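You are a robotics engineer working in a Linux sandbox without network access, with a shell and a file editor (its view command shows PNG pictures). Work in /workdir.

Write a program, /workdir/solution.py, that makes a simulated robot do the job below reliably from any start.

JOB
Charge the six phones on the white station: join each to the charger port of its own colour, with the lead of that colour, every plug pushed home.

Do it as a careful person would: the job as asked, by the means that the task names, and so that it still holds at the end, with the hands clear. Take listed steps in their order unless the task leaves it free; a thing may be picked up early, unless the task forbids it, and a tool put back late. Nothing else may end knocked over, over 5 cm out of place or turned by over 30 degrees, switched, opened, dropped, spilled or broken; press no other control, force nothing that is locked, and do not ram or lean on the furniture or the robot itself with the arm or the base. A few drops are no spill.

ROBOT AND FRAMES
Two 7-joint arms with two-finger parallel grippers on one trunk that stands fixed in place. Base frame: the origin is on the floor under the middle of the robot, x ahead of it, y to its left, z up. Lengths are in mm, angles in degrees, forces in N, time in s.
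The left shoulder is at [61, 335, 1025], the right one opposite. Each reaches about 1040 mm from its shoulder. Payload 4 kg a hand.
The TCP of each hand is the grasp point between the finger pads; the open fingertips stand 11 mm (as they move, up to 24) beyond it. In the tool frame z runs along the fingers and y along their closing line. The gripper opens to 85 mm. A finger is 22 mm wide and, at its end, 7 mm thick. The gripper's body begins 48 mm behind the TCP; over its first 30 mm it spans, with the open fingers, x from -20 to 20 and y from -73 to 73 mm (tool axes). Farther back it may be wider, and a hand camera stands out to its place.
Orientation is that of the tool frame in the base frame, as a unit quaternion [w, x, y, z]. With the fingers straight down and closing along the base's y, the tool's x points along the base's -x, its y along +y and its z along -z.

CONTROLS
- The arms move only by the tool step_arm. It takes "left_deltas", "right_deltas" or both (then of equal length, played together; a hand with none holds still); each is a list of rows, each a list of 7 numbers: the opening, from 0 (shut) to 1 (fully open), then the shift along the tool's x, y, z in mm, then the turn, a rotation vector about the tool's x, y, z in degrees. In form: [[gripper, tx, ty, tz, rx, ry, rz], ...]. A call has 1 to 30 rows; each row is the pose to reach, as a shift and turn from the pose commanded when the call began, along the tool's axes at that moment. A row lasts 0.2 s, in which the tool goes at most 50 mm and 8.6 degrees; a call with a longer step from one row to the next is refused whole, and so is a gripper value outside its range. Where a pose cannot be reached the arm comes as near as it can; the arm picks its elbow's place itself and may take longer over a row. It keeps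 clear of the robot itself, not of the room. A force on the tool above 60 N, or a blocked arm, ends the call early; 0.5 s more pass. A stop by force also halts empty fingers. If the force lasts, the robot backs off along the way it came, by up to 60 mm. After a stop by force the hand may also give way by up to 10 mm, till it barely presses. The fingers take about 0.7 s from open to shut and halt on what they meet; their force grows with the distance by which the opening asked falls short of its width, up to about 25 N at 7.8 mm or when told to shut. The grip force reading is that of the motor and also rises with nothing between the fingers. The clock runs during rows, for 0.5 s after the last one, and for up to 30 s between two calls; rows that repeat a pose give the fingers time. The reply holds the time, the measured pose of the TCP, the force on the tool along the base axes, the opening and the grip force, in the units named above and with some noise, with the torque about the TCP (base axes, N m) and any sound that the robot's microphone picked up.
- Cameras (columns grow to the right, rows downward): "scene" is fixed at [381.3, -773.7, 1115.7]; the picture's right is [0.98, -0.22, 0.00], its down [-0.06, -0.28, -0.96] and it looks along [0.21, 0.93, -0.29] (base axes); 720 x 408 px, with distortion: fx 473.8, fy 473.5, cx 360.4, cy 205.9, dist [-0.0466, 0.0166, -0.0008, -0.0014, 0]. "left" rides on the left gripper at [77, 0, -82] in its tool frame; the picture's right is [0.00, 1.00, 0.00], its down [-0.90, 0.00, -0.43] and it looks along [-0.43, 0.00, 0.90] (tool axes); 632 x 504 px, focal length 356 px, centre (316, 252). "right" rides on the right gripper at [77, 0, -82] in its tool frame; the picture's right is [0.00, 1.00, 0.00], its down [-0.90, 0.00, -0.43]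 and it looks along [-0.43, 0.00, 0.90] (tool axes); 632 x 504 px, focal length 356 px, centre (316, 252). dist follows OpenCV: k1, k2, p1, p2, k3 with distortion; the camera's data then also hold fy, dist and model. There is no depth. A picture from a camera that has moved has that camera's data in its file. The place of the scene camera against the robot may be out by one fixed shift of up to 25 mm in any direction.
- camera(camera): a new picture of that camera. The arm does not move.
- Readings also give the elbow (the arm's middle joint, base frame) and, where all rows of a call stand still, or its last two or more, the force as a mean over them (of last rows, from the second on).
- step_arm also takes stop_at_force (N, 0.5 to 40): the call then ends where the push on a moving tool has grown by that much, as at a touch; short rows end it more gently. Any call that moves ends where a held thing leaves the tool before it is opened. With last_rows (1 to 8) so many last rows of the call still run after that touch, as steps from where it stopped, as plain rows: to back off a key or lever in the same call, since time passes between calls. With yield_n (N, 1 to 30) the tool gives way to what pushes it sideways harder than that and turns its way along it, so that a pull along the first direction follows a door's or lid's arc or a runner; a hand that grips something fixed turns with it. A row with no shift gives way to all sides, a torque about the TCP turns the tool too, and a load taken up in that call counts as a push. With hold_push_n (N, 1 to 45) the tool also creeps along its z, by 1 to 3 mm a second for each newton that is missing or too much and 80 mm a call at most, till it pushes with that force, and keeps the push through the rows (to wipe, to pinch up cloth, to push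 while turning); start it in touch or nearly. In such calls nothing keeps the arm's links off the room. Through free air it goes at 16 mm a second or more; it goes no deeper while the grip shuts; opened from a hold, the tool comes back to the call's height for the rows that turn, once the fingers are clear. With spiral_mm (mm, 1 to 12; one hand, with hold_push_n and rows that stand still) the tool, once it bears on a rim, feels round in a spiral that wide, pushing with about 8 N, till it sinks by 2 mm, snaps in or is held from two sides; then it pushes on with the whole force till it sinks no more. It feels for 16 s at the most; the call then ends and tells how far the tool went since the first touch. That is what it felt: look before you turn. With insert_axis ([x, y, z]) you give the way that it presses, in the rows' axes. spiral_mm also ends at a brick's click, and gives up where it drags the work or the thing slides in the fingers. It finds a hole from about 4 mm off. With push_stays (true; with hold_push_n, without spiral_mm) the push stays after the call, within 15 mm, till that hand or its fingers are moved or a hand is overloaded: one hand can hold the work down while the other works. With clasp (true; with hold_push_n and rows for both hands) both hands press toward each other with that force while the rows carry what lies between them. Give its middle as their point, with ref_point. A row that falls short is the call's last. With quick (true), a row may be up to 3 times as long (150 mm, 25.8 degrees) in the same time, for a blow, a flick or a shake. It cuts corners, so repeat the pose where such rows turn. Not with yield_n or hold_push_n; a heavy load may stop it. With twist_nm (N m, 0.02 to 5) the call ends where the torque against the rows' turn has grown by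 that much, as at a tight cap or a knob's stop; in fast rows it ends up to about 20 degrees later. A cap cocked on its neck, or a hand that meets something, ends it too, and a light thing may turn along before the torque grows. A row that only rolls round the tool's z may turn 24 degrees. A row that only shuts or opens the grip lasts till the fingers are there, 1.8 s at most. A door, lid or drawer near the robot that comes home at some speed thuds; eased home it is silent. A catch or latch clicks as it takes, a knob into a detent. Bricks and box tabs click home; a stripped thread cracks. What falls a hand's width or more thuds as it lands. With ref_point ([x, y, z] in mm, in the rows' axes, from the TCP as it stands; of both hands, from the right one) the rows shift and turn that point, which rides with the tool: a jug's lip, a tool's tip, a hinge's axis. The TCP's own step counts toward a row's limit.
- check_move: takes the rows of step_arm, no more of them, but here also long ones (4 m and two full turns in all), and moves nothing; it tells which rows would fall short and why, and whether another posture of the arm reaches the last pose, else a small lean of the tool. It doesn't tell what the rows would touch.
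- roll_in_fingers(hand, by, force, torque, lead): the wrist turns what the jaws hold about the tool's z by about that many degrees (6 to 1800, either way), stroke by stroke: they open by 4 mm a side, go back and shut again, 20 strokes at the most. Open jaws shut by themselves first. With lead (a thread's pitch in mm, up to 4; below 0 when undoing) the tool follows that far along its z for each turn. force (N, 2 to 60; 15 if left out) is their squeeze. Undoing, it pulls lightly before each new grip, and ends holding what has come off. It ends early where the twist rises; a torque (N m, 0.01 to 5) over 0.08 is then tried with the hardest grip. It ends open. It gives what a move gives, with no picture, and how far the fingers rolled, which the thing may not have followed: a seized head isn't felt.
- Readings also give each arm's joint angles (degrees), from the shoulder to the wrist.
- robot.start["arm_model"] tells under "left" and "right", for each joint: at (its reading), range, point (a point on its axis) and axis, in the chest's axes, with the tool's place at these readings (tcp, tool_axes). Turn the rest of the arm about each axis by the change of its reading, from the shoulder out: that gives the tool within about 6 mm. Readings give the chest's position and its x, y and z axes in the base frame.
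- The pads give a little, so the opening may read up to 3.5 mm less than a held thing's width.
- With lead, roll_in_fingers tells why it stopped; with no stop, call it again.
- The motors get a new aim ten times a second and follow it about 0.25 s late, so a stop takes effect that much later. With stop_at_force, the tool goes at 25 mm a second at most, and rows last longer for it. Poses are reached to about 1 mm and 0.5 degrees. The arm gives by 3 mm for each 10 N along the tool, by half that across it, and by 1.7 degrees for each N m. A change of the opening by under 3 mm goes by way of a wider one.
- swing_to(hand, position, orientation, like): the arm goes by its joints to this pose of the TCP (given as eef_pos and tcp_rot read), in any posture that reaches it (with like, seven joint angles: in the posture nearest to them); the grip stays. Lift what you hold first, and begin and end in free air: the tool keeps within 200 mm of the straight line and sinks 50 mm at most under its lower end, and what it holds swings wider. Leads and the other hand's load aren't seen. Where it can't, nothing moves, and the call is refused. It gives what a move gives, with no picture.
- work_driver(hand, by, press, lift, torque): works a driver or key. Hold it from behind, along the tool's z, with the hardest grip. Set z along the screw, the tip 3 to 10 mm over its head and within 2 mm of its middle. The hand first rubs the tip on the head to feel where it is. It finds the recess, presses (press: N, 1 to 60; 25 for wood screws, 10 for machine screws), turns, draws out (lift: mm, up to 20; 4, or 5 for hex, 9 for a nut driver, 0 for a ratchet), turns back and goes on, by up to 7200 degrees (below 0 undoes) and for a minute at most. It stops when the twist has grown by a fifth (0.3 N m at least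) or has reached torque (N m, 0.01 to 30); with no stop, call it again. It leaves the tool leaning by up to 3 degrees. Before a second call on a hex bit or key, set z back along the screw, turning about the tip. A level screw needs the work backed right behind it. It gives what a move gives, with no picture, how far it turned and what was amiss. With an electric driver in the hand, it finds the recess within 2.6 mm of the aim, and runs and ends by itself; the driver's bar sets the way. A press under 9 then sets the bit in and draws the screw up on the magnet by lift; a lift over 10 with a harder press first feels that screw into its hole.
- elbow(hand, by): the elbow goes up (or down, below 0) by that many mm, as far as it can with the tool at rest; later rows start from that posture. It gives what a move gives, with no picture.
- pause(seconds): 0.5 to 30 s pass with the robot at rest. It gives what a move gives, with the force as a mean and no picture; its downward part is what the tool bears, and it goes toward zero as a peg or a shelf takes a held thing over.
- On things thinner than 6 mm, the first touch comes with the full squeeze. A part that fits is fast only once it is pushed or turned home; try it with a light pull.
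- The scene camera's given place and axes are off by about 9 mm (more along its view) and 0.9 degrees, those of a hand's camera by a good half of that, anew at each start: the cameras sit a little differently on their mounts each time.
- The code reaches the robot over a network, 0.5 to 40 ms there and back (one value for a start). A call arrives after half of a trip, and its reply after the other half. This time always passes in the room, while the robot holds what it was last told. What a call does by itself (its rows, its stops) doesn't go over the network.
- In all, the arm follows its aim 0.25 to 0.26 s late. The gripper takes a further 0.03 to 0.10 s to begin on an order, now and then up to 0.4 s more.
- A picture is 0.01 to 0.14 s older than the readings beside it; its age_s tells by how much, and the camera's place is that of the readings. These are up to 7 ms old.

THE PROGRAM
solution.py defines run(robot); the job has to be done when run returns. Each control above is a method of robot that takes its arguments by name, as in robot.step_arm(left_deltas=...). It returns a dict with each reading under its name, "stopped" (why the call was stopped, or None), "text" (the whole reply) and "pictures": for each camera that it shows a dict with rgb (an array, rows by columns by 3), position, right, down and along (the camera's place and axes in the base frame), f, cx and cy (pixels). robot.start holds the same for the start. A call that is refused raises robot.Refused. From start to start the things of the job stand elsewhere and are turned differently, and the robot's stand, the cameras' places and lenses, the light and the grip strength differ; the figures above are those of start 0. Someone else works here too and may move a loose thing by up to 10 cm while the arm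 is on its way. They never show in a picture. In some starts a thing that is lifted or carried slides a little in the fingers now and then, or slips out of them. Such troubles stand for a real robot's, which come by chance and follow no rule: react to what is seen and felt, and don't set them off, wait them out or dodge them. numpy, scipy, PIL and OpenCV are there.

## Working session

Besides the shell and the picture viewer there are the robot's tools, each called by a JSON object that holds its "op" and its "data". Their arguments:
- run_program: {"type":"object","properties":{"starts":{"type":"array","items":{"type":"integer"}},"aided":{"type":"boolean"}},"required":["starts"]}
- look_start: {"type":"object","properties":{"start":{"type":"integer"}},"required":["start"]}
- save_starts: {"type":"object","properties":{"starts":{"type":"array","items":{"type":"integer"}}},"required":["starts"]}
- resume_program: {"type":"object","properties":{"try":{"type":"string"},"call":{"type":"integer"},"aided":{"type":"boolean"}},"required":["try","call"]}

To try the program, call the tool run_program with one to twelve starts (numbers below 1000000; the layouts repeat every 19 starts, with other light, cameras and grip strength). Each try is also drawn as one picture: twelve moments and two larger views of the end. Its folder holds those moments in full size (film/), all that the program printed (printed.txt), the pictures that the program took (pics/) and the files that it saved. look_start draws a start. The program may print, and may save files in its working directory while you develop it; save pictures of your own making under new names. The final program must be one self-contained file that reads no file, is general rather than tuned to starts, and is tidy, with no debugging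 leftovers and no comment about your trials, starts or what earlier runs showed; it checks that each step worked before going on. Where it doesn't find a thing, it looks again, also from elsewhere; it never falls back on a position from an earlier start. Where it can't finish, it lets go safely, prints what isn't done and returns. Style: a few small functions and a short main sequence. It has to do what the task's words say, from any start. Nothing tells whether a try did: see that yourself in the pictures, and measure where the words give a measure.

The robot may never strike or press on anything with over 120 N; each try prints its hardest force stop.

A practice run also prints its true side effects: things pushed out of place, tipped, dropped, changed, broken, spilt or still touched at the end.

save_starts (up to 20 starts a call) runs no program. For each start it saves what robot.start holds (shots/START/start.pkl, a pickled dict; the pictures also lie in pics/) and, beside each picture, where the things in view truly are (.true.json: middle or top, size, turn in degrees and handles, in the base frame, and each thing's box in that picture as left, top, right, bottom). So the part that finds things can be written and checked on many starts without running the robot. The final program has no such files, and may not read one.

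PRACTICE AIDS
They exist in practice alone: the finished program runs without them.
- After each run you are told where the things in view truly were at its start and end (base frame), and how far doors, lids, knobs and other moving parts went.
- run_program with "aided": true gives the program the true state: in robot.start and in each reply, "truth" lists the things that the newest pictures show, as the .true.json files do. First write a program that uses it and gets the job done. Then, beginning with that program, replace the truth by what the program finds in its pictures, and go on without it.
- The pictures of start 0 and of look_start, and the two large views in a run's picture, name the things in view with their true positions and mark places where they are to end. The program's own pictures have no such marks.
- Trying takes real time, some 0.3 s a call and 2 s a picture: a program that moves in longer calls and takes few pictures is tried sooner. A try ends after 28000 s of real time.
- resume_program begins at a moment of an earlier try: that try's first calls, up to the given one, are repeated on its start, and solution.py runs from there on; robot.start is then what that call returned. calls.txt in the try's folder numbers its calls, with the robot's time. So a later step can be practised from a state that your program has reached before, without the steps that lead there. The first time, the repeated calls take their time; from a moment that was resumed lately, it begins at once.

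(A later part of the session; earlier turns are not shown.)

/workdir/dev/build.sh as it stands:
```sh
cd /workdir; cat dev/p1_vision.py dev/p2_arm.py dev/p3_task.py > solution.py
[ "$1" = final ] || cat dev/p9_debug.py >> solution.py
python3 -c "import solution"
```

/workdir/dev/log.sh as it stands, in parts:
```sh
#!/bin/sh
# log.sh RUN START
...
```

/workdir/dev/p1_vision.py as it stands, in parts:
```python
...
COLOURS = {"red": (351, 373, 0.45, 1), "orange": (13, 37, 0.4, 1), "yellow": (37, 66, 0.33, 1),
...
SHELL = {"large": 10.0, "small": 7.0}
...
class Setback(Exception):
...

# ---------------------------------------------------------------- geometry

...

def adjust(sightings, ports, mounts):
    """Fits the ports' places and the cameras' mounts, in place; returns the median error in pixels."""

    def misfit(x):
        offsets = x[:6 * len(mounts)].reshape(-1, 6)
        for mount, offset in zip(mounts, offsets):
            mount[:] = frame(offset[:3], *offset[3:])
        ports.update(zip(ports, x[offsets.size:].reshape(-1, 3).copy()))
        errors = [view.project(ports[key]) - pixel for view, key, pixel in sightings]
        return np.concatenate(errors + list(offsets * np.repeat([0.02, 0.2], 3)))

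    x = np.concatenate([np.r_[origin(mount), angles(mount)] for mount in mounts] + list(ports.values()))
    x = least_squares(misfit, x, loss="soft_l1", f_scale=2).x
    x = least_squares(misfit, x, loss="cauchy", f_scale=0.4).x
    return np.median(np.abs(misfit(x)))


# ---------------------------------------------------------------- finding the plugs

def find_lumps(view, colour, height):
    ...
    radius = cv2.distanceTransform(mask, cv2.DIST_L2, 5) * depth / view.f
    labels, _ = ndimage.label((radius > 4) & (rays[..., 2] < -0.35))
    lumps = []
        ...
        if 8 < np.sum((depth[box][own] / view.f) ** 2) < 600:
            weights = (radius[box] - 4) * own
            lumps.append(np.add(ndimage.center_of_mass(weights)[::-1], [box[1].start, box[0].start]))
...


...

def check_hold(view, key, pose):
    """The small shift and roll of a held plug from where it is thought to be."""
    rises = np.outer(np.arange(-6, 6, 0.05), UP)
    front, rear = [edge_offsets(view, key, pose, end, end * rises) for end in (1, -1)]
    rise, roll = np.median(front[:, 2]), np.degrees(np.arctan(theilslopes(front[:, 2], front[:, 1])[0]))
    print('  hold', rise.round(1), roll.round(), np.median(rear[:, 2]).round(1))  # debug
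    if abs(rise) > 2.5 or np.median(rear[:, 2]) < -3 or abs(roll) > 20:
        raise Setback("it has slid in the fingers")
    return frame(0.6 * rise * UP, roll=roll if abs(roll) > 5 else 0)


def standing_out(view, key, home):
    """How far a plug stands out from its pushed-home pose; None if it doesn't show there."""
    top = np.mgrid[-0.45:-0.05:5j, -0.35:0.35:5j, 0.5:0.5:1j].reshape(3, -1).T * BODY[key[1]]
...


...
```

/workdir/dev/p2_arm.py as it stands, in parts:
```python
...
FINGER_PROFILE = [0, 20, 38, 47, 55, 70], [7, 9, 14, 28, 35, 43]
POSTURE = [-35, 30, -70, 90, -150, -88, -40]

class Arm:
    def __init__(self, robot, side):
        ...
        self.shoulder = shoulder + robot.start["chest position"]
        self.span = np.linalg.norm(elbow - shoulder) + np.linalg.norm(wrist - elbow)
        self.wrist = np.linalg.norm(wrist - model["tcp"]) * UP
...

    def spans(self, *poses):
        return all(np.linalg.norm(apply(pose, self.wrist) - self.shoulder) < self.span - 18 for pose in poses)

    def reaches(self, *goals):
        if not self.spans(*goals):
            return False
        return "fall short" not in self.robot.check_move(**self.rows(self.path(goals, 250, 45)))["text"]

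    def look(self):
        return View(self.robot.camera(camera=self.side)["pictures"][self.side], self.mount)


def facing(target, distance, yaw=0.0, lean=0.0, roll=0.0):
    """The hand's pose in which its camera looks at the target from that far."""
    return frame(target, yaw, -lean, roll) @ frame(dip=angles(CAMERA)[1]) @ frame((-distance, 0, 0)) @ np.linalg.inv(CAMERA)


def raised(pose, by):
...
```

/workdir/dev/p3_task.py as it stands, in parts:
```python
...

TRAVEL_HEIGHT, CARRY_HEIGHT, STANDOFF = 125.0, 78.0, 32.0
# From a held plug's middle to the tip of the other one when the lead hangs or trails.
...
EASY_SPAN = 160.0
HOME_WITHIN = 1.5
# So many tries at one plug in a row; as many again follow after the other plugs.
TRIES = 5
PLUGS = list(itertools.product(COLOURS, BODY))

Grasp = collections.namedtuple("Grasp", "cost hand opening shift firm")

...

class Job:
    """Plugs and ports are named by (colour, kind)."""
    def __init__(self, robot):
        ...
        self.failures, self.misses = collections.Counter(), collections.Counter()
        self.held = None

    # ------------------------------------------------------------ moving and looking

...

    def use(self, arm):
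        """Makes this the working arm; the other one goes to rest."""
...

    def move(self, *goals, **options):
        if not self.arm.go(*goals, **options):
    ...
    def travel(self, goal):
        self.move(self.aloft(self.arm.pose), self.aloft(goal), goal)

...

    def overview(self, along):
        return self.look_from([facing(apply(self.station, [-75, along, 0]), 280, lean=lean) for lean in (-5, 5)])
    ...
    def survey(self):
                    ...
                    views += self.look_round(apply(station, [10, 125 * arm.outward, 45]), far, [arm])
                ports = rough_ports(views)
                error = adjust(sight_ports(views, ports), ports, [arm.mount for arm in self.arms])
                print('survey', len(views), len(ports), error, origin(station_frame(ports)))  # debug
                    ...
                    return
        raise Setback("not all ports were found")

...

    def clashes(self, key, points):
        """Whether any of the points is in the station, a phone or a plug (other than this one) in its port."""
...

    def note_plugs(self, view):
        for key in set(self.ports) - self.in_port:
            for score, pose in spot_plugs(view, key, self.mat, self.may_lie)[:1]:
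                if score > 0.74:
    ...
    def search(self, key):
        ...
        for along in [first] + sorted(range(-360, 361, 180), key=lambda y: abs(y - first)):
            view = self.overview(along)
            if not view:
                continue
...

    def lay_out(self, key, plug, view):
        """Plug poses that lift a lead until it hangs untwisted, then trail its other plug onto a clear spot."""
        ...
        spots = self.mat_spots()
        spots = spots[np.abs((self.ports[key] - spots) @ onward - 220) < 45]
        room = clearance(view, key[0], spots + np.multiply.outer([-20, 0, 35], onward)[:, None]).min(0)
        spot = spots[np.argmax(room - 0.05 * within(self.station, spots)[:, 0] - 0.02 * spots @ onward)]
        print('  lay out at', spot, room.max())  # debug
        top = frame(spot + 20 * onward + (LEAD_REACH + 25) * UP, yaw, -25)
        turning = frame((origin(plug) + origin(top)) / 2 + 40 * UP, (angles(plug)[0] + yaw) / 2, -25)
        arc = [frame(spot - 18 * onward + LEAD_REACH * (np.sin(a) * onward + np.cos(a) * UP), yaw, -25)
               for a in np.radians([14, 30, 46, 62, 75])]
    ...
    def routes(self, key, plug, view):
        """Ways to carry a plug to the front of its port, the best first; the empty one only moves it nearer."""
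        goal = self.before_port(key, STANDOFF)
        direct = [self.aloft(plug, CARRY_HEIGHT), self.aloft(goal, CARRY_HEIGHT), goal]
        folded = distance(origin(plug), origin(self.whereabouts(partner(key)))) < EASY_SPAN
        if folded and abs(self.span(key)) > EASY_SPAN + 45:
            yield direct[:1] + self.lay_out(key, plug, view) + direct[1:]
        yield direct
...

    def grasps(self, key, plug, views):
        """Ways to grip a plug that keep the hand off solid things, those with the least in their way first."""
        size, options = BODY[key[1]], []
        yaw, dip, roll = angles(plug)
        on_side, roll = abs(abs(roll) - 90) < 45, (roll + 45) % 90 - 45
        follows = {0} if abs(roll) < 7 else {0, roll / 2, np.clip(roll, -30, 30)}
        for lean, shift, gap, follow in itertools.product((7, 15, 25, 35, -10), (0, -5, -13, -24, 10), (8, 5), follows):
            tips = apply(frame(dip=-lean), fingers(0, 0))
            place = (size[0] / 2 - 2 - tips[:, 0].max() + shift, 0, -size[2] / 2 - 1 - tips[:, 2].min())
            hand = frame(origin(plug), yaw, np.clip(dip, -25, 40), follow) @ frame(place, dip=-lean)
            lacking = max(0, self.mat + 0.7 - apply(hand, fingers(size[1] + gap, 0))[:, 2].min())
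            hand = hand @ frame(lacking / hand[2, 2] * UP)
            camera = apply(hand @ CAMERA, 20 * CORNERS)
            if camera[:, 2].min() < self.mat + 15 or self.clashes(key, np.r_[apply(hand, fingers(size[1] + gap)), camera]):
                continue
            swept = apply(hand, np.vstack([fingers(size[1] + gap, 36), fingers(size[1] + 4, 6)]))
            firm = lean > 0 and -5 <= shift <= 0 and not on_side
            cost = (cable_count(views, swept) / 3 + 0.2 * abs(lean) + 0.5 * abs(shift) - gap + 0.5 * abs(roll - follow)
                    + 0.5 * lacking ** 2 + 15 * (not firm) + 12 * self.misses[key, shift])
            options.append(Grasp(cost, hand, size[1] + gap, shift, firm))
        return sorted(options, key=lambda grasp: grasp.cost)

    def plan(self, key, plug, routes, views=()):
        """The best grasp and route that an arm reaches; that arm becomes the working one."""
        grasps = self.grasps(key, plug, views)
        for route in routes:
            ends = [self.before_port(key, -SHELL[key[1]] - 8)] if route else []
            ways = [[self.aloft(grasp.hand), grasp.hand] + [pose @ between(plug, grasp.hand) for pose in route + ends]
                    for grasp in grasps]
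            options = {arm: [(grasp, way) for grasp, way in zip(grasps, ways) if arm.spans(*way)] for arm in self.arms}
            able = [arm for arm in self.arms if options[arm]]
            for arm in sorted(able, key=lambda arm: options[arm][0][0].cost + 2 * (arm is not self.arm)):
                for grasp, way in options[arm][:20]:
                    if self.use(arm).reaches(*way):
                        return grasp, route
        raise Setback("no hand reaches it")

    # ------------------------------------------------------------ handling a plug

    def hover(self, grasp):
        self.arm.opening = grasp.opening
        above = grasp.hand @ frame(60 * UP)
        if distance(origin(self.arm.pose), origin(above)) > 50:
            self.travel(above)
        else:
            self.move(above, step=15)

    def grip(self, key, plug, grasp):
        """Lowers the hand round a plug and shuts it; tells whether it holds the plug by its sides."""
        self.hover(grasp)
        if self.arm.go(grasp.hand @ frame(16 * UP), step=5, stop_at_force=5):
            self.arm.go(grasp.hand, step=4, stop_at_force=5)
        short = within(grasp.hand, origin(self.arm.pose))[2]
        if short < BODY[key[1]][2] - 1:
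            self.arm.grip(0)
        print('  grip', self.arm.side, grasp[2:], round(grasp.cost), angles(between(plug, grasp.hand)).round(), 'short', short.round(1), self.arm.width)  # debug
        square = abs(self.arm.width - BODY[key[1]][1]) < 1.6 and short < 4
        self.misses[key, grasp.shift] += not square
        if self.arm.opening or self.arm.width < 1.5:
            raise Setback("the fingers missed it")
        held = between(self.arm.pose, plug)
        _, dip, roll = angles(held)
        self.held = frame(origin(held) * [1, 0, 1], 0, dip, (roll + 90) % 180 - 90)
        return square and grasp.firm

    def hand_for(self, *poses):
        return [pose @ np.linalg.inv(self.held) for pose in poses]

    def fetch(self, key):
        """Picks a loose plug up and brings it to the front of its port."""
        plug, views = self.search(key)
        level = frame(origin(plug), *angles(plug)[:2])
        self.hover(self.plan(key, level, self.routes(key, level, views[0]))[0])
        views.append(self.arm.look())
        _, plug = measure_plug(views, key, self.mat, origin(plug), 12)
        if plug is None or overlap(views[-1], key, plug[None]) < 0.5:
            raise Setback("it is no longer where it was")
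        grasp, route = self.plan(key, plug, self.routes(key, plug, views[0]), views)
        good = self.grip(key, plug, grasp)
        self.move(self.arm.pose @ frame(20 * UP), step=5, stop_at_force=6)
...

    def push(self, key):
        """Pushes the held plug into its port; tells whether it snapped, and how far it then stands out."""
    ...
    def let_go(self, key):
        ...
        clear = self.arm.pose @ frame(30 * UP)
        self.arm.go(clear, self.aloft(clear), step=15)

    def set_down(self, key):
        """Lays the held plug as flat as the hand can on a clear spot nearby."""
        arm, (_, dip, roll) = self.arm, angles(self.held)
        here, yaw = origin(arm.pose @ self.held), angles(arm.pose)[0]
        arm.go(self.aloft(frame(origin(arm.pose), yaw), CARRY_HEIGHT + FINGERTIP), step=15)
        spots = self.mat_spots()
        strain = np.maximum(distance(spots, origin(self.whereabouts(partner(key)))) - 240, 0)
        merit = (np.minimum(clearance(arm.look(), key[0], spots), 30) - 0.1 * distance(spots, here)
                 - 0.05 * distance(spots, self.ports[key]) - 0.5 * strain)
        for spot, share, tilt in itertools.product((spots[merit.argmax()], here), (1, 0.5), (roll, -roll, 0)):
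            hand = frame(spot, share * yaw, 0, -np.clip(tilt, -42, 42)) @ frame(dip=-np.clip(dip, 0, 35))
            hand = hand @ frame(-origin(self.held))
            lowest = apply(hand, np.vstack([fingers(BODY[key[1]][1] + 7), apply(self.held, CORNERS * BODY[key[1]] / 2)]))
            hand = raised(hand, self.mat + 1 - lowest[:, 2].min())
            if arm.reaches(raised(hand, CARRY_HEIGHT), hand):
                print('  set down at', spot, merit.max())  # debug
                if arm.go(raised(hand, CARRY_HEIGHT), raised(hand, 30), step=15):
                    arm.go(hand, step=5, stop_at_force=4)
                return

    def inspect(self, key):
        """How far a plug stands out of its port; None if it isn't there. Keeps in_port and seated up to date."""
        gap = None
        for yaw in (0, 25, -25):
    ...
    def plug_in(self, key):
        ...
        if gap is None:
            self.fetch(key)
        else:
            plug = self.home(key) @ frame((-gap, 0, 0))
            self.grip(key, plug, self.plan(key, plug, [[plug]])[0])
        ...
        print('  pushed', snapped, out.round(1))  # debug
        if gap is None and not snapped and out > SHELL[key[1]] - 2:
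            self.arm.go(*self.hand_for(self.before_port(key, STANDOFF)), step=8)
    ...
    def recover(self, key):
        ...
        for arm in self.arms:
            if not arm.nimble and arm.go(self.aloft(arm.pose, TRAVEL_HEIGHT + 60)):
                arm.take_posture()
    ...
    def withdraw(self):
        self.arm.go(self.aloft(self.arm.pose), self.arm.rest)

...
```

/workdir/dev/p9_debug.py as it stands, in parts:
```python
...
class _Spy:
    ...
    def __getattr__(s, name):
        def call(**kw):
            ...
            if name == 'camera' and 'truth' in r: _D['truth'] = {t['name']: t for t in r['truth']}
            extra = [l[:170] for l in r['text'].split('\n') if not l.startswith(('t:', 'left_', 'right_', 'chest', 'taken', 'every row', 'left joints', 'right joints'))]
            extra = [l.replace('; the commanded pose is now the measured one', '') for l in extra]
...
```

```bash
cd /workdir && cat > dev/ed.py <<'E'
def sub(s,a,b):
    assert s.count(a)==1,(s.count(a),a); return s.replace(a,b)
def block(s,a,b,new):
    assert s.count(a)==1,(s.count(a),a)
    i=s.index(a); j=s.index(b,i) if b else len(s); return s[:i]+new+s[j:]
E
python3 - <<'E'
exec(open('dev/ed.py').read())
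s=open('dev/p1_vision.py').read()
s=block(s,'def adjust','# ------','''def adjust(sightings, ports, mounts):
    """Fits the ports' places and the cameras' mounts, in place; returns the median error in pixels."""
    rough = np.ravel(list(ports.values()))

    def misfit(x):
        offsets, places = x[:6 * len(mounts)].reshape(-1, 6), x[6 * len(mounts):]
        for mount, offset in zip(mounts, offsets):
            mount[:] = frame(offset[:3], *offset[3:])
        ports.update(zip(ports, places.reshape(-1, 3).copy()))
        errors = [view.project(ports[key]) - pixel for view, key, pixel in sightings]
        return np.concatenate([*errors, *offsets * np.repeat([0.02, 0.2], 3), 0.002 * (places - rough)])

    x = np.concatenate([np.r_[origin(mount), angles(mount)] for mount in mounts] + [rough])
    x = least_squares(misfit, x, loss="soft_l1", f_scale=2).x
    x = least_squares(misfit, x, loss="cauchy", f_scale=0.4).x
    return np.median(np.abs(misfit(x)[:2 * len(sightings)]))


''')
s=sub(s,'(radius > 4) &','(radius > 3.1) &')
s=sub(s,'(radius[box] - 4) * own','(radius[box] - 3.1) * own')
s=block(s,'def check_hold','def standing_out','''def check_hold(view, key, pose):
    """The small shift and roll of a held plug from where it is thought to be."""
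    front = edge_offsets(view, key, pose, 1, np.outer(np.arange(-6, 6, 0.05), UP))
    rear = np.median(edge_offsets(view, key, pose, -1, np.outer(np.arange(6, -15, -0.05), UP))[:, 2])
    rise = min(np.median(front[:, 2]), rear)
    roll = np.degrees(np.arctan(theilslopes(front[:, 2], front[:, 1])[0]))
    print('  hold', np.median(front[:, 2]).round(1), roll.round(), rear.round(1))  # debug
    if max(abs(rise), abs(rear) - 1) > 4 or abs(roll) > 25:
        raise Setback("it has slid in the fingers")
    return frame(0.6 * rise * UP, roll=roll if abs(roll) > 5 else 0)


''')
open('dev/p1_vision.py','w').write(s)

s=open('dev/p2_arm.py').read()
s=block(s,'    def spans','    def look','''    def spans(self, *poses):
        return all(distance(apply(pose, self.wrist), self.shoulder) < self.span for pose in poses)

    def drawn_in(self, pose):
        """The pose, moved toward the shoulder at its height as far as the arm's span asks."""
        out = apply(pose, self.wrist) - self.shoulder
        excess = np.hypot(*out[:2]) - np.sqrt(self.span ** 2 - out[2] ** 2)
        return frame(-max(excess, 0) * unit(out * [1, 1, 0])) @ pose

    def reaches(self, *goals):
        if not self.spans(*goals):
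            return False
        poses = self.path(goals, 60, 7)
        poses = [poses[k] for k in np.unique(np.linspace(0, len(poses) - 1, 30).round().astype(int))]
        return "fall short" not in self.robot.check_move(**self.rows(poses))["text"]

''')
s=sub(s,'self.span = np.linalg.norm(elbow - shoulder) + np.linalg.norm(wrist - elbow)','self.span = distance(shoulder, elbow) + distance(elbow, wrist) - SPARE_REACH')
s=sub(s,'POSTURE = [','SPARE_REACH = 18.0\nPOSTURE = [')
open('dev/p2_arm.py','w').write(s)

s=open('dev/p3_task.py').read()
s=sub(s,'''        self.move(self.aloft(self.arm.pose), self.aloft(goal), goal)''','''        self.move(self.over(self.arm.pose), self.over(goal), goal)''')
s=sub(s,'''    def move(self''','''    def over(self, hand):
        return self.arm.drawn_in(self.aloft(hand))

    def move(self''')
s=block(s,'    def overview','    # -----','''    def overview(self, along, yaw=0):
        return self.look_from([facing(apply(self.station, [-75, along, 0]), 280, yaw, lean) for lean in (-5, 5)])

''')
s=block(s,'''                ports = rough_ports(views)
                error''','        raise Setback("not all ports','''                for _ in range(2):
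                    ports = rough_ports(views)
                    sightings = sight_ports(views, ports)
                    error = adjust(sightings, ports, [arm.mount for arm in self.arms])
                station, counts = station_frame(ports), collections.Counter(key for _, key, _ in sightings)
                print('survey', len(views), list(counts.values()), round(error, 2), origin(station))  # debug
                in_line = np.abs(within(station, list(ports.values()))[:, 0]).max() < 60
                if len(counts) == len(PLUGS) and in_line and error < 0.5:
                    self.ports, self.station, self.mat = ports, station, station[2, 3]
                    self.doubted = {key for key in PLUGS if counts[key] < 3}
                    return
''')
s=sub(s,'view = self.overview(along)\n','view = self.overview(along, (0, 25, -25)[self.failures[key] % 3])\n')
s=sub(s,'def lay_out(self, key, plug, view):','def lay_out(self, key, plug, view, dip):')
assert s.count(', -25)')==5, s.count(', -25)')
s=sub(s,'UP, yaw, -25)\n        turning','UP, yaw, dip)\n        turning')
s=sub(s,'yaw) / 2, -25)','yaw) / 2, dip)')
s=sub(s,'UP), yaw, -25)','UP), yaw, dip)')
s=sub(s,'''            yield direct[:1] + self.lay_out(key, plug, view) + direct[1:]''','''            for dip in (-25, -5):
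                yield direct[:1] + self.lay_out(key, plug, view, dip) + direct[1:]''')
s=sub(s,'''        spots = spots[np.abs((self.ports[key] - spots) @ onward - 220) < 45]
''','''        off = np.abs((self.ports[key] - spots) @ onward - 220)
        spots = spots[off < off.min() + 45]
''')
s=sub(s,"        print('  lay out at', spot, room.max())  # debug\n","")
s=sub(s,'{0, roll / 2, np.clip(roll, -30, 30)}','{0, np.clip(roll, -14, 14)}')
s=sub(s,'''            firm = lean > 0 and -5 <= shift <= 0 and not on_side
''','''            at_port = apply(self.before_port(key, 0) @ between(plug, hand), fingers(size[1] + gap))
            firm = lean > 0 and -5 <= shift <= 0 and not on_side and not self.clashes(key, at_port)
''')
s=block(s,'    def plan','    # -----','''    def plan(self, key, plug, routes, views=()):
        """The best grasp and route that an arm reaches; that arm becomes the working one."""
        grasps = self.grasps(key, plug, views)
        firm = [grasp for grasp in grasps if grasp.firm and grasp.cost < grasps[0].cost + 12]
        for route in routes:
            poses = [raised(plug, HOVER_HEIGHT), plug] + route + [self.home(key) @ frame((8, 0, 0))] * bool(route)
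            ways = [(grasp, [pose @ between(plug, grasp.hand) for pose in poses]) for grasp in (firm if route else grasps)]
            options = {arm: [(grasp, way) for grasp, way in ways if arm.spans(*way)] for arm in self.arms}
            able = [arm for arm in self.arms if options[arm]]
            for arm in sorted(able, key=lambda arm: options[arm][0][0].cost + 2 * (arm is not self.arm)):
                for grasp, way in options[arm][:20]:
                    if self.use(arm).reaches(*way):
                        print('  route', len(route))  # debug
                        return grasp, route
        raise Setback("no hand reaches it")

''')
s=sub(s,'frame(60 * UP)','frame(HOVER_HEIGHT * UP)')
s=sub(s,'TRAVEL_HEIGHT, CARRY_HEIGHT, STANDOFF = 125.0, 78.0, 32.0','TRAVEL_HEIGHT, CARRY_HEIGHT, HOVER_HEIGHT, STANDOFF = 125.0, 78.0, 60.0, 32.0')
s=sub(s,'return square and grasp.firm','return square')
s=sub(s,'''    def hand_for''','''    def flatten(self, key, plug):
        """Rolls a tilted plug onto its broad side under the shut fingertips; tells whether a hand could get at it."""
        yaw, _, roll = angles(plug)
        if abs(roll) > 70 and self.failures[key] % 2:
            roll -= np.copysign(180, roll)
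        _, width, thickness = BODY[key[1]]
        ridge = (width * np.cos(np.radians(roll)) - thickness * np.sin(np.radians(abs(roll)))) / 2
        sideways = frame(yaw=yaw)[:3, 1] * np.sign(roll)
        stroke = (width - 2 * ridge) * sideways
        place = np.r_[(origin(plug) + ridge * sideways)[:2], self.mat + thickness + FINGERTIP]
        for lean, arm in itertools.product((0, 15), self.arms):
            hand = frame(place, (yaw + 45) % 90 - 45, -lean)
            pressed = np.vstack([apply(pose, fingers(0)) for pose in (hand, frame(stroke) @ hand)])
            if not self.clashes(key, pressed) and arm.spans(hand) and self.use(arm).reaches(hand):
                arm.opening = 0
                self.travel(raised(hand, HOVER_HEIGHT))
                arm.go(hand, step=4, stop_at_force=2)
                shares = np.minimum(np.linspace(0, 1.3, 30), 1)
                arm.step([frame(share * stroke) @ arm.pose for share in shares], hold_push_n=4)
                print('  flattened', round(roll), (arm.pose[2, 3] - place[2]).round(1))  # debug
                arm.go(raised(arm.pose, 30), step=5)
                return True
        return False

    def hand_for''')
s=sub(s,'''        grasp, route = self.plan(key, plug, self.routes(''','''        if abs(angles(plug)[2]) > 30 and self.failures[key] % 3 < 2 and self.flatten(key, plug):
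            raise Setback("it had to be rolled flat first")
        grasp, route = self.plan(key, plug, self.routes(''')
s=sub(s,'self.arm.go(clear, self.aloft(clear), step=15)','self.arm.go(clear, self.over(clear), step=15)')
s=block(s,'    def set_down','    def inspect','''    def set_down(self, key):
        """Lays the held plug on a clear spot in reach, with its lead drawn out behind it."""
        arm, other = self.arm, origin(self.whereabouts(partner(key)))
        here = origin(arm.pose @ self.held)
        arm.go(self.over(raised(arm.pose, 10)), step=15)
        spots = self.mat_spots()
        shoulders = arm.shoulder, min((arm.shoulder for arm in self.arms), key=lambda s: distance(s, self.ports[key]))
        strain = np.max([distance(spots, other) - 240] + [distance(spots, s) - arm.span for s in shoulders], 0)
        merit = (np.minimum(clearance(arm.look(), key[0], spots), 30) - 0.5 * np.maximum(strain, 0)
                 - 0.05 * distance(spots, here) + 0.15 * np.minimum(distance(spots, other), 200))
        spot = spots[merit.argmax()]
        heading = np.clip(np.degrees(np.arctan2(*(spot - other)[1::-1])), -90, 90)
        for place, share in itertools.product((spot, here), (1, 0.5, 0)):
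            hand = frame(place, share * heading, -np.clip(angles(self.held)[1], 0, 15)) @ frame(-origin(self.held))
            lowest = apply(hand, np.r_[fingers(BODY[key[1]][1] + 7), apply(self.held, CORNERS * BODY[key[1]] / 2)])
            hand = raised(hand, self.mat + 1 - lowest[:, 2].min())
            if arm.reaches(raised(hand, CARRY_HEIGHT), hand):
                print('  set down at', place, heading, merit.max())  # debug
                if arm.go(raised(hand, CARRY_HEIGHT), step=15):
                    arm.go(hand, step=5, stop_at_force=4)
                return

''')
s=sub(s,'not snapped and out > SHELL[key[1]] - 2:','not snapped and not -2.5 < out < SHELL[key[1]] - 2:')
s=sub(s,'self.arm.go(self.aloft(self.arm.pose), self.arm.rest)','self.arm.go(self.over(self.arm.pose), self.arm.rest)')
s=sub(s,'arm.go(self.aloft(arm.pose, TRAVEL_HEIGHT + 60))','arm.go(arm.drawn_in(self.aloft(arm.pose, TRAVEL_HEIGHT + 60)))')
s=sub(s,'TRIES = 5','TRIES = 8')
open('dev/p3_task.py','w').write(s)
s=open('dev/p9_debug.py').read()
s=sub(s,"'taken', ","'taken', 'stops so far', ")
open('dev/p9_debug.py','w').write(s)
E
sh dev/build.sh; python3 dev/show.py 13/9 3 0.7 31 86 90
```

```text
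(no output)
```

View /tmp/a.png

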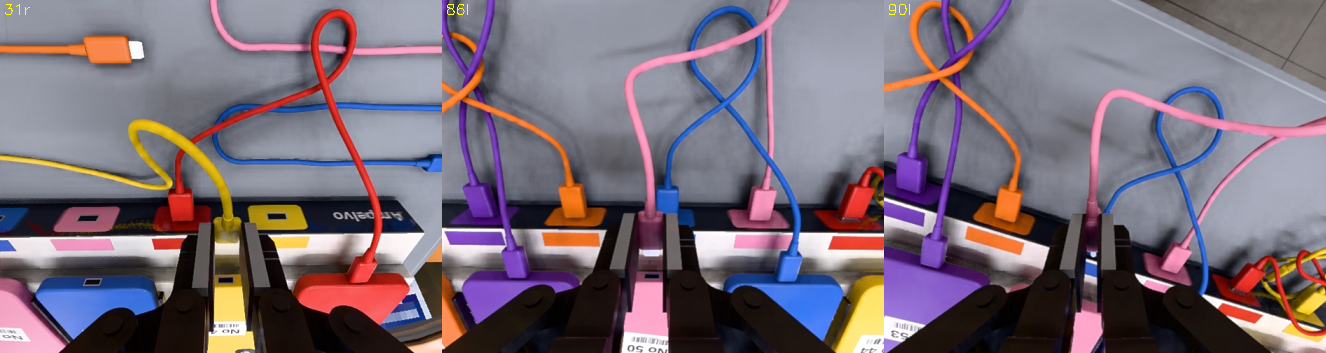

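```bash
cd /workdir && python3 - <<'E'
exec(open('dev/ed.py').read())
s=open('dev/p3_task.py').read()
s=sub(s,'''        merit = (np.minimum(clearance(arm.look(), key[0], spots), 30) - 0.5''','''        room = np.max([clearance(view, key[0], spots) for view in (arm.look(), self.last_overview)], 0)
        merit = (np.minimum(room, 30) - 0.5''')
s=sub(s,'''    def note_plugs(self, view):
''','''    def note_plugs(self, view):
        self.last_overview = view
''')
s=sub(s,'        self.held = None\n\n','        self.held = self.last_overview = None\n\n')
open('dev/p3_task.py','w').write(s)
E
cat > dev/resume.py <<'E'
import sys,pickle,base64,subprocess,glob
# resume.py RUN/START CALL [extra code]
r,s=sys.argv[1].split('/'); call=int(sys.argv[2])
f=[f for f in sorted(glob.glob(f'/workdir/runs/{int(r):03d}_start{s}/job*.pkl')) if int(f[-8:-4])<=call][-1]
d=pickle.load(open(f,'rb')); st=pickle.load(open('/workdir/shots/0/start.pkl','rb')); d['start']={k:st[k] for k in ('arm_model','chest position')}
subprocess.run(['sh','/workdir/dev/build.sh'])
open('/workdir/solution.py','a').write(f'''
import base64
_S = pickle.loads(base64.b64decode({base64.b64encode(pickle.dumps(d))!r}))
_init = _Spy.__init__
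def _init2(s, robot): _init(s, robot); s.start = {{**_S['start'], **robot.start, **robot.pause(seconds=0.5)}}; _D['calls'] = {call} + 1
_Spy.__init__ = _init2
def _prepare(self):
    self.ports, self.station, self.seated, self.in_port, self.last_seen = [_S[k] for k in ('ports', 'station', 'seated', 'in_port', 'last_seen')]
    self.mat = self.station[2, 3]
    for a in self.arms: a.mount[:] = _S['mounts'][a.side]
    if self.arm.side != _S['first']: self.arms.reverse()
Job.prepare = _prepare
{sys.argv[3] if len(sys.argv)>3 else ''}
''')
print(f)
E
python3 dev/resume.py 13/7 333 "TRIES=3; Job.verify=lambda s:True"
```

```text
/workdir/runs/013_start7/job0333.pkl
```

{"op": "resume_program", "data": {"try": "013_start7", "call": 333, "aided": true}}

```text
start 7: the program ran to its end; ended at 900 s after 199 calls; force stops 0; side effects: none; picture: runs/014_start7/film.png
truly, at the start (base frame, mm): red lead middle [539.0, -118.0, 770.0]; large red plug middle [518.0, -24.0, 772.0], turned 1.0 degrees; small red plug middle [558.0, -27.0, 771.0], turned 1.0 degrees; yellow lead middle [470.0, -332.0, 770.0]; large yellow plug middle [449.0, -238.0, 772.0], turned 1.0 degrees; small yellow plug middle [489.0, -241.0, 771.0], turned 1.0 degrees; blue lead middle [537.0, 95.0, 770.0]; large blue plug middle [516.0, 189.0, 772.0], turned 1.0 degrees; small blue plug middle [556.0, 186.0, 771.0], turned 1.0 degrees; pink lead middle [465.0, 94.0, 770.0]; large pink plug middle [444.0, 188.0, 772.0], turned 1.0 degrees; small pink plug middle [484.0, 185.0, 771.0], turned 1.0 degrees; purple lead middle [542.0, -331.0, 770.0]; large purple plug middle [521.0, -237.0, 772.0], turned 1.0 degrees; small purple plug middle [561.0, -240.0, 771.0], turned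 1.0 degrees; orange lead middle [468.0, -119.0, 770.0]
truly, at the end (base frame, mm): red lead middle [534.0, 72.0, 789.0]; large red plug middle [580.0, 4.0, 788.0], turned -88.0 degrees; small red plug middle [603.0, 122.0, 823.0], turned -89.0 degrees; yellow lead middle [528.0, 35.0, 787.0]; large yellow plug middle [579.0, 72.0, 788.0], turned -89.0 degrees; small yellow plug middle [604.0, 35.0, 823.0], turned -90.0 degrees; blue lead middle [550.0, 36.0, 799.0]; large blue plug middle [518.0, 149.0, 776.0], turned 76.0 degrees; small blue plug middle [605.0, -54.0, 823.0], turned -88.0 degrees; pink lead middle [515.0, -118.0, 798.0]; large pink plug middle [581.0, -64.0, 788.0], turned -89.0 degrees; small pink plug middle [606.0, -143.0, 824.0], turned 91.0 degrees; purple lead middle [510.0, -248.0, 790.0]; large purple plug middle [583.0, -268.0, 788.0], turned -89.0 degrees; small purple plug middle [607.0, -230.0, 823.0], turned -89.0 degrees; orange lead middle [524.0, -263.0, 798.0]
The large blue plug: it had to be rolled flat first.
The large blue plug: it had to be rolled flat first.
The large blue plug: it can't be plugged in from how it lay.
The small pink plug: it had to be rolled flat first.
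The small pink plug: it had to be rolled flat first.
The small pink plug: the fingers missed it.
The large blue plug: it had to be rolled flat first.
The large blue plug: it had to be rolled flat first.
The large blue plug: it can't be plugged in from how it lay.
The small pink plug: it had to be rolled flat first.
Not plugged in: large blue plug.
 real 1016 sim 900.3 pics 37
```

```bash
cd /workdir && python3 dev/brief.py 14 7
```

```text
334 v=0 plug_in blueL
 route 3
 m 1 2 3 blueL 0.85 504.4 186.6 776.5 93.7 0.6 88.5 504 187 776 85 0
 # 346 557.4 "row 15 left: FORCE"
 # 347 force left 0.7 1.6 4.9 485.4 186.2 799.9
 flattened 89 0.1
TheL blue plug: it had to be rolled flat first.
350 v=3 plug_in blueL
 route 3
 m 4 5 6 blueL 0.88 502.1 188.6 776.4 94.5 0.9 88.9 502 189 776 -77 0
 # 362 589.6 "row 15 left: FORCE"
 # 363 force left -2.1 1.1 4.2 522.8 190.1 799.8
 flattened -91 0.0
TheL blue plug: it had to be rolled flat first.
366 v=6 plug_in blueL
 route 3
 m 7 8 9 blueL 0.87 500. 189.3 776.6 94.4 1.3 -89.3 500 190 776 56 0
 route 0
 grip left 24 0 False 9 -7. -0. 89. short 0.2 7.9
TheL blue plug: it cant be plugged in from how it lay.
 set down at 521.35 146.4 768.06 90 57.22413598875426
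 # 386 631.1 "row 17 left: FORCE"
388 v=10 plug_in pinkS
 route 3
 m 11 12 13 pinkS 0.87 484.6 161.8 774.8 104.1 0.9 -86.4 485 161 774 97 0
 # 400 658.4 "row 15 left: FORCE"
 # 401 force left -0.7 0.1 5 499.9 165.6 798.7
 flattened -86 -0.1
TheS pink plug: it had to be rolled flat first.
404 v=13 plug_in pinkS
 route 3
 m 14 15 16 pinkS 0.91 491.7 161.7 775.9 84.3 -1.4 -57.2 491 161 775 -97 -1
 # 416 688.6 "row 16 left: FORCE"
 # 417 force left -2.2 1.1 3.4 504 160.8 798.7
 flattened -57 -0.1
TheS pink plug: it had to be rolled flat first.
420 v=16 plug_in pinkS
 route 3
 m 17 18 19 pinkS 0.9 492.7 161.1 775.8 82.2 -1.9 -52.2 492 160 775 -99 -1
 route 0
 # 433 718 "row 3 left: FORCE"
 grip left 20.5 0 False 24 9. 4. 66. short 10.2 20.2
TheS pink plug: the fingers missed it.
435 v=19 plug_in blueL
 route 3
 m 20 21 22 blueL 0.88 517.2 148.7 776.3 74.8 1. 89.4 517 149 776 -162 0
 # 447 741.5 "row 16 left: FORCE"
 flattened -91 0.1
TheL blue plug: it had to be rolled flat first.
451 v=22 plug_in blueL
 route 3
 m 23 24 25 blueL 0.87 516.2 150.8 777.1 67. 3.9 89. 516 152 777 156 3
 # 463 774.7 "row 15 left: FORCE"
 # 464 force left -1 1.1 4.1 498.5 158.2 799.8
 flattened 89 0.0
TheL blue plug: it had to be rolled flat first.
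467 v=25 plug_in blueL
 route 3
 m 26 27 28 blueL 0.89 517. 150.7 776.6 71.7 1.2 -89.1 517 151 776 111 0
 route 0
 grip left 24 -5 False 11 -7. -0. 89. short 0.1 8.1
TheL blue plug: it cant be plugged in from how it lay.
 set down at 521.35 146.4 768.06 90 58.58132752379789
489 v=29 plug_in pinkS
 route 3
 m 30 31 32 pinkS 0.9 486.1 161.8 775.7 83.9 -1.9 -52.1 486 161 775 -98 -2
 # 501 838.6 "row 15 left: FORCE"
 flattened -52 0.0
TheS pink plug: it had to be rolled flat first.
505 v=32 pinkS OK l 20.5 -5 True -3 0. -7. -2. | hold 0.5 -3 1.7 | went 6.9 -0.7 1.4 
```

```bash
cd /workdir && cp dev/p3_task.py dev/p3_v14.py && python3 - <<'E'
exec(open('dev/ed.py').read())
s=open('dev/p3_task.py').read()
s=block(s,'    def flatten','    def hand_for','')
s=sub(s,'''        if abs(angles(plug)[2]) > 30 and self.failures[key] % 3 < 2 and self.flatten(key, plug):
            raise Setback("it had to be rolled flat first")
''','')
s=sub(s,'''Grasp = collections''','''# A grasp's shift along the plug that puts the fingers on its sleeve and leaves its body to the other hand.
BY_SLEEVE = -27

Grasp = collections''')
s=s.replace('PLUGS = list(itertools.product(COLOURS, BODY))\n\n#','PLUGS = list(itertools.product(COLOURS, BODY))\n#')
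s=sub(s,'''class Job:''','''def grasp_pose(kind, lean, shift=0):
    """The hand's pose in a plug's frame; with no shift the fingers end just behind the body's front."""
    tips = apply(frame(dip=-lean), fingers(0, 0))
    depth = 6 if shift == BY_SLEEVE else BODY[kind][2] / 2 + 1
    return frame((BODY[kind][0] / 2 - 2 + shift - tips[:, 0].max(), 0, -depth - tips[:, 2].min()), dip=-lean)


class Job:''')
s=block(s,'    def grasps','    def plan','''    def grasps(self, key, plug, views):
        """Ways to grip a plug that keep the hand off solid things, those with the least in their way first."""
        yaw, dip, roll = angles(plug)
        on_side, roll = abs(roll) > 45, (roll + 45) % 90 - 45
        follows = {0, np.clip(roll, -14, 14) * (abs(roll) > 7)}
        options = []
        for lean, shift, gap, follow in itertools.product((7, 15, 25, 35, 0), (0, -5, BY_SLEEVE, 10), (8, 5), follows):
            opening = gap + (SLEEVE[1] + 2 if shift == BY_SLEEVE else BODY[key[1]][1])
            hand = frame(origin(plug), yaw, np.clip(dip, -25, 40), follow) @ grasp_pose(key[1], lean, shift)
            lacking = max(0, self.mat + 0.7 - apply(hand, fingers(opening, 0))[:, 2].min())
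            hand = hand @ frame(lacking / hand[2, 2] * UP)
            camera = apply(hand @ CAMERA, 20 * CORNERS)
            if camera[:, 2].min() < self.mat + 15 or self.clashes(key, np.r_[apply(hand, fingers(opening)), camera]):
                continue
            at_port = apply(self.before_port(key, 0) @ between(plug, hand), fingers(opening))
            firm = lean > 0 and -5 <= shift <= 0 and not on_side and not self.clashes(key, at_port)
            in_the_way = cable_count(views, apply(hand, np.r_[fingers(opening, 36), fingers(opening - gap + 4, 6)]))
            detour = 0.5 * abs(shift) if firm else 15 + 0.3 * lean if shift == BY_SLEEVE else 35
            cost = (in_the_way / 3 + detour + 0.2 * lean - gap + 0.5 * abs(roll - follow) + 0.5 * lacking ** 2
                    + 12 * self.misses[key, shift])
            options.append(Grasp(cost, hand, opening, shift, firm))
        return sorted(options, key=lambda grasp: grasp.cost)

''')
s=block(s,'    def hover','    def push','''    def hover(self, grasp):
        self.arm.opening = grasp.opening
        above = grasp.hand @ frame(HOVER_HEIGHT * UP)
        if distance(origin(self.arm.pose), origin(above)) > 50:
            self.travel(above)
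        else:
            self.move(above, step=15)

    def grip(self, key, plug, grasp):
        """Lowers the hand round a plug and shuts it; tells whether it holds the plug as planned."""
        self.hover(grasp)
        width = self.arm.pinch(grasp.hand)
        good = abs(width - (SLEEVE[1] - 1 if grasp.shift == BY_SLEEVE else BODY[key[1]][1])) < 1.8
        print('  grip', self.arm.side, grasp[2:], round(grasp.cost), angles(between(plug, grasp.hand)).round(), 'short', within(grasp.hand, origin(self.arm.pose)).round(1), width)  # debug
        self.misses[key, grasp.shift] += not good
        if width < 1.5:
            raise Setback("the fingers missed it")
        self.held = self.arm.in_fingers(plug)
        return good

    def hand_for(self, *poses):
        return [pose @ np.linalg.inv(self.held) for pose in poses]

    def hand_over(self, key):
        """Passes a plug that is held by its sleeve to the other hand, which takes it by its narrow sides."""
        giver, taker = self.arms
        apart = (giver.outward * angles(self.held)[2]) % 180
        x, y, z = origin(self.aloft(self.before_port(key, 70), HANDOVER_HEIGHT))
        for share in (1, 0.8, 0.6):
            plug = frame((x, share * y, z), roll=giver.outward * apart / 2)
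            if taker.spans(plug @ grasp_pose(key[1], 7)) and giver.reaches(*self.hand_for(plug)):
                break
        self.move(self.over(giver.pose), *self.hand_for(plug), step=15)
        plug = giver.pose @ self.held @ frame(roll=giver.outward * apart - angles(self.held)[2])
        leans = [lean for lean in (7, 15, 25, 35) if taker.spans(self.past_home(key) @ grasp_pose(key[1], lean))]
        hand = plug @ grasp_pose(key[1], min(leans, default=7))
        beside = hand @ frame(HOVER_HEIGHT * UP)
        taker.opening = BODY[key[1]][1] + 9
        taken = (taker.reaches(beside, hand) and taker.go(beside)
                 and abs(taker.pinch(hand) - BODY[key[1]][1]) < 1.8)
        print('  hand over', round(apart), leans, taken, taker.width)  # debug
        if taken:
            self.held = taker.in_fingers(plug)
            self.arms.reverse()
        idle = self.arms[1]
        idle.grip(BODY[key[1]][1] + 9)
        idle.go(idle.pose @ frame(HOVER_HEIGHT * UP), idle.rest, step=20)
        if not (taken and leans):
            raise Setback("the other hand couldn't take it to its port")

    def fetch(self, key):
        """Picks a loose plug up and carries it to its port."""
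        plug, views = self.search(key)
        level = frame(origin(plug), *angles(plug)[:2])
        self.hover(self.plan(key, level, self.routes(key, level, views[0]))[0])
        views.append(self.arm.look())
        _, plug = measure_plug(views, key, self.mat, origin(plug), 12)
        if plug is None or overlap(views[-1], key, plug[None]) < 0.5:
            raise Setback("it is no longer where it was")
        grasp, route = self.plan(key, plug, self.routes(key, plug, views[0]), views)
        good = self.grip(key, plug, grasp)
        self.move(self.arm.pose @ frame(20 * UP), step=5, stop_at_force=6)
        if good and route:
            self.move(*self.hand_for(*route), step=20)
        elif good and grasp.shift == BY_SLEEVE:
            self.hand_over(key)
        else:
            raise Setback("it can't be plugged in from how it lay")

    def aim(self, key):
        """Brings the held plug's tip up to its port, after a look at how it sits in the fingers."""
        self.move(*self.hand_for(self.before_port(key, STANDOFF)), step=5, stop_at_force=8)
        self.held = self.held @ check_hold(self.arm.look(), key, self.arm.pose @ self.held)
        for gap in (12, 3):
            self.move(*self.hand_for(self.before_port(key, gap)), step=5, stop_at_force=8)

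''')
s=sub(s,'''            self.fetch(key)
''','''            self.fetch(key)
            self.aim(key)
''')
s=sub(s,'''        goal = self.before_port(key, STANDOFF)
        direct = [self.aloft(plug, CARRY_HEIGHT), self.aloft(goal, CARRY_HEIGHT), goal]
''','''        direct = [self.aloft(pose, CARRY_HEIGHT) for pose in (plug, self.before_port(key, STANDOFF))]
''')
s=sub(s,'the empty one only moves it nearer','the empty one only picks it up')
s=sub(s,'[self.home(key) @ frame((8, 0, 0))] * bool(route)','[self.past_home(key)] * bool(route)')
s=sub(s,'''    def clashes''','''    def past_home(self, key):
        """As far as the arm, which gives a little, has to aim a plug to push it home."""
        return self.home(key) @ frame((8, 0, 0))

    def clashes''')
s=sub(s,'''            for arm in sorted(able, key=lambda arm: options[arm][0][0].cost + 2 * (arm is not self.arm)):
''','''            if route:
                able.sort(key=lambda arm: options[arm][0][0].cost + 2 * (arm is not self.arm))
            else:
                able.sort(key=lambda arm: options[arm][0][0].cost + 15 * (not self.serves(self.other(arm), key)))
            for arm in able:
''')
s=sub(s,'''    def use(self''','''    def other(self, arm):
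        return self.arms[arm is self.arm]

    def use(self''')
s=sub(s,'''    def plan(self''','''    def serves(self, arm, key):
        """The leans of the hand with which this arm can push that plug home."""
        return [lean for lean in LEANS if arm.spans(self.past_home(key) @ grasp_pose(key[1], lean))]

    def plan(self''')
s=sub(s,'''        leans = [lean for lean in (7, 15, 25, 35) if taker.spans(self.past_home(key) @ grasp_pose(key[1], lean))]
''','''        leans = self.serves(taker, key)
''')
s=sub(s,'product((7, 15, 25, 35, 0),','product((*LEANS, 0),')
s=sub(s,'HOME_WITHIN = 1.5\n','HOME_WITHIN = 1.5\nLEANS = 7, 15, 25, 35\n')
s=sub(s,'TRAVEL_HEIGHT, CARRY_HEIGHT, HOVER_HEIGHT, STANDOFF = 125.0, 78.0, 60.0, 32.0','TRAVEL_HEIGHT, HANDOVER_HEIGHT, CARRY_HEIGHT, HOVER_HEIGHT, STANDOFF = 125.0, 115.0, 78.0, 60.0, 32.0')
s=sub(s,'''            raise Setback("the other hand couldn't take it to its port")
''','''            raise Setback("the other hand couldn't take it to its port")
        self.move(*self.hand_for(self.aloft(self.before_port(key, STANDOFF), CARRY_HEIGHT)), step=15)
''')
open('dev/p3_task.py','w').write(s)

s=open('dev/p2_arm.py').read()
s=sub(s,'''    def spans''','''    def pinch(self, hand):
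        """Feels its way along the fingers to that pose and shuts them; the width of what they hold, 0 if blocked."""
        if self.go(hand @ frame(16 * UP), step=5, stop_at_force=5):
            self.go(hand, step=4, stop_at_force=5)
        if within(hand, origin(self.pose))[2] > 4:
            return 0
        self.grip(0)
        return self.width

    def in_fingers(self, plug):
        """The pose in the hand of a plug that was gripped there; the fingers centre and straighten it."""
        held = between(self.pose, plug)
        _, dip, roll = angles(held)
        return frame(origin(held) * [1, 0, 1], 0, dip, (roll + 90) % 180 - 90)

    def spans''')
open('dev/p2_arm.py','w').write(s)
E
python3 dev/resume.py 13/7 333 "TRIES=2; Job.verify=lambda s:True"
```

```text
/workdir/runs/013_start7/job0333.pkl
```

{"op": "resume_program", "data": {"try": "013_start7", "call": 333, "aided": true}}

```text
start 7: the program ran to its end; ended at 701 s after 94 calls; force stops 0; side effects: none; picture: runs/015_start7/film.png
truly, at the start (base frame, mm): red lead middle [539.0, -118.0, 770.0]; large red plug middle [518.0, -24.0, 772.0], turned 1.0 degrees; small red plug middle [558.0, -27.0, 771.0], turned 1.0 degrees; yellow lead middle [470.0, -332.0, 770.0]; large yellow plug middle [449.0, -238.0, 772.0], turned 1.0 degrees; small yellow plug middle [489.0, -241.0, 771.0], turned 1.0 degrees; blue lead middle [537.0, 95.0, 770.0]; large blue plug middle [516.0, 189.0, 772.0], turned 1.0 degrees; small blue plug middle [556.0, 186.0, 771.0], turned 1.0 degrees; pink lead middle [465.0, 94.0, 770.0]; large pink plug middle [444.0, 188.0, 772.0], turned 1.0 degrees; small pink plug middle [484.0, 185.0, 771.0], turned 1.0 degrees; purple lead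 middle [542.0, -331.0, 770.0]; large purple plug middle [521.0, -237.0, 772.0], turned 1.0 degrees; small purple plug middle [561.0, -240.0, 771.0], turned 1.0 degrees; orange lead middle [468.0, -119.0, 770.0]
truly, at the end (base frame, mm): red lead middle [533.0, 75.0, 789.0]; large red plug middle [580.0, 5.0, 788.0], turned -90.0 degrees; small red plug middle [603.0, 123.0, 823.0], turned -89.0 degrees; yellow lead middle [528.0, 35.0, 788.0]; large yellow plug middle [579.0, 72.0, 788.0], turned -89.0 degrees; small yellow plug middle [604.0, 35.0, 823.0], turned -91.0 degrees; blue lead middle [535.0, -116.0, 792.0]; large blue plug middle [582.0, -132.0, 788.0], turned 91.0 degrees; small blue plug middle [605.0, -54.0, 823.0], turned -89.0 degrees; pink lead middle [517.0, -120.0, 795.0]; large pink plug middle [581.0, -64.0, 788.0], turned -89.0 degrees; small pink plug middle [606.0, -141.0, 825.0], turned -89.0 degrees; purple lead middle [510.0, -248.0, 790.0]; large purple plug middle [583.0, -268.0, 788.0], turned -89.0 degrees; small purple plug middle [607.0, -230.0, 823.0], turned -89.0 degrees; orange lead middle [524.0, -263.0, 798.0]
The large blue plug: it can't be plugged in from how it lay.
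All twelve plugs are pushed home.
 real 487 sim 700.9 pics 13
```

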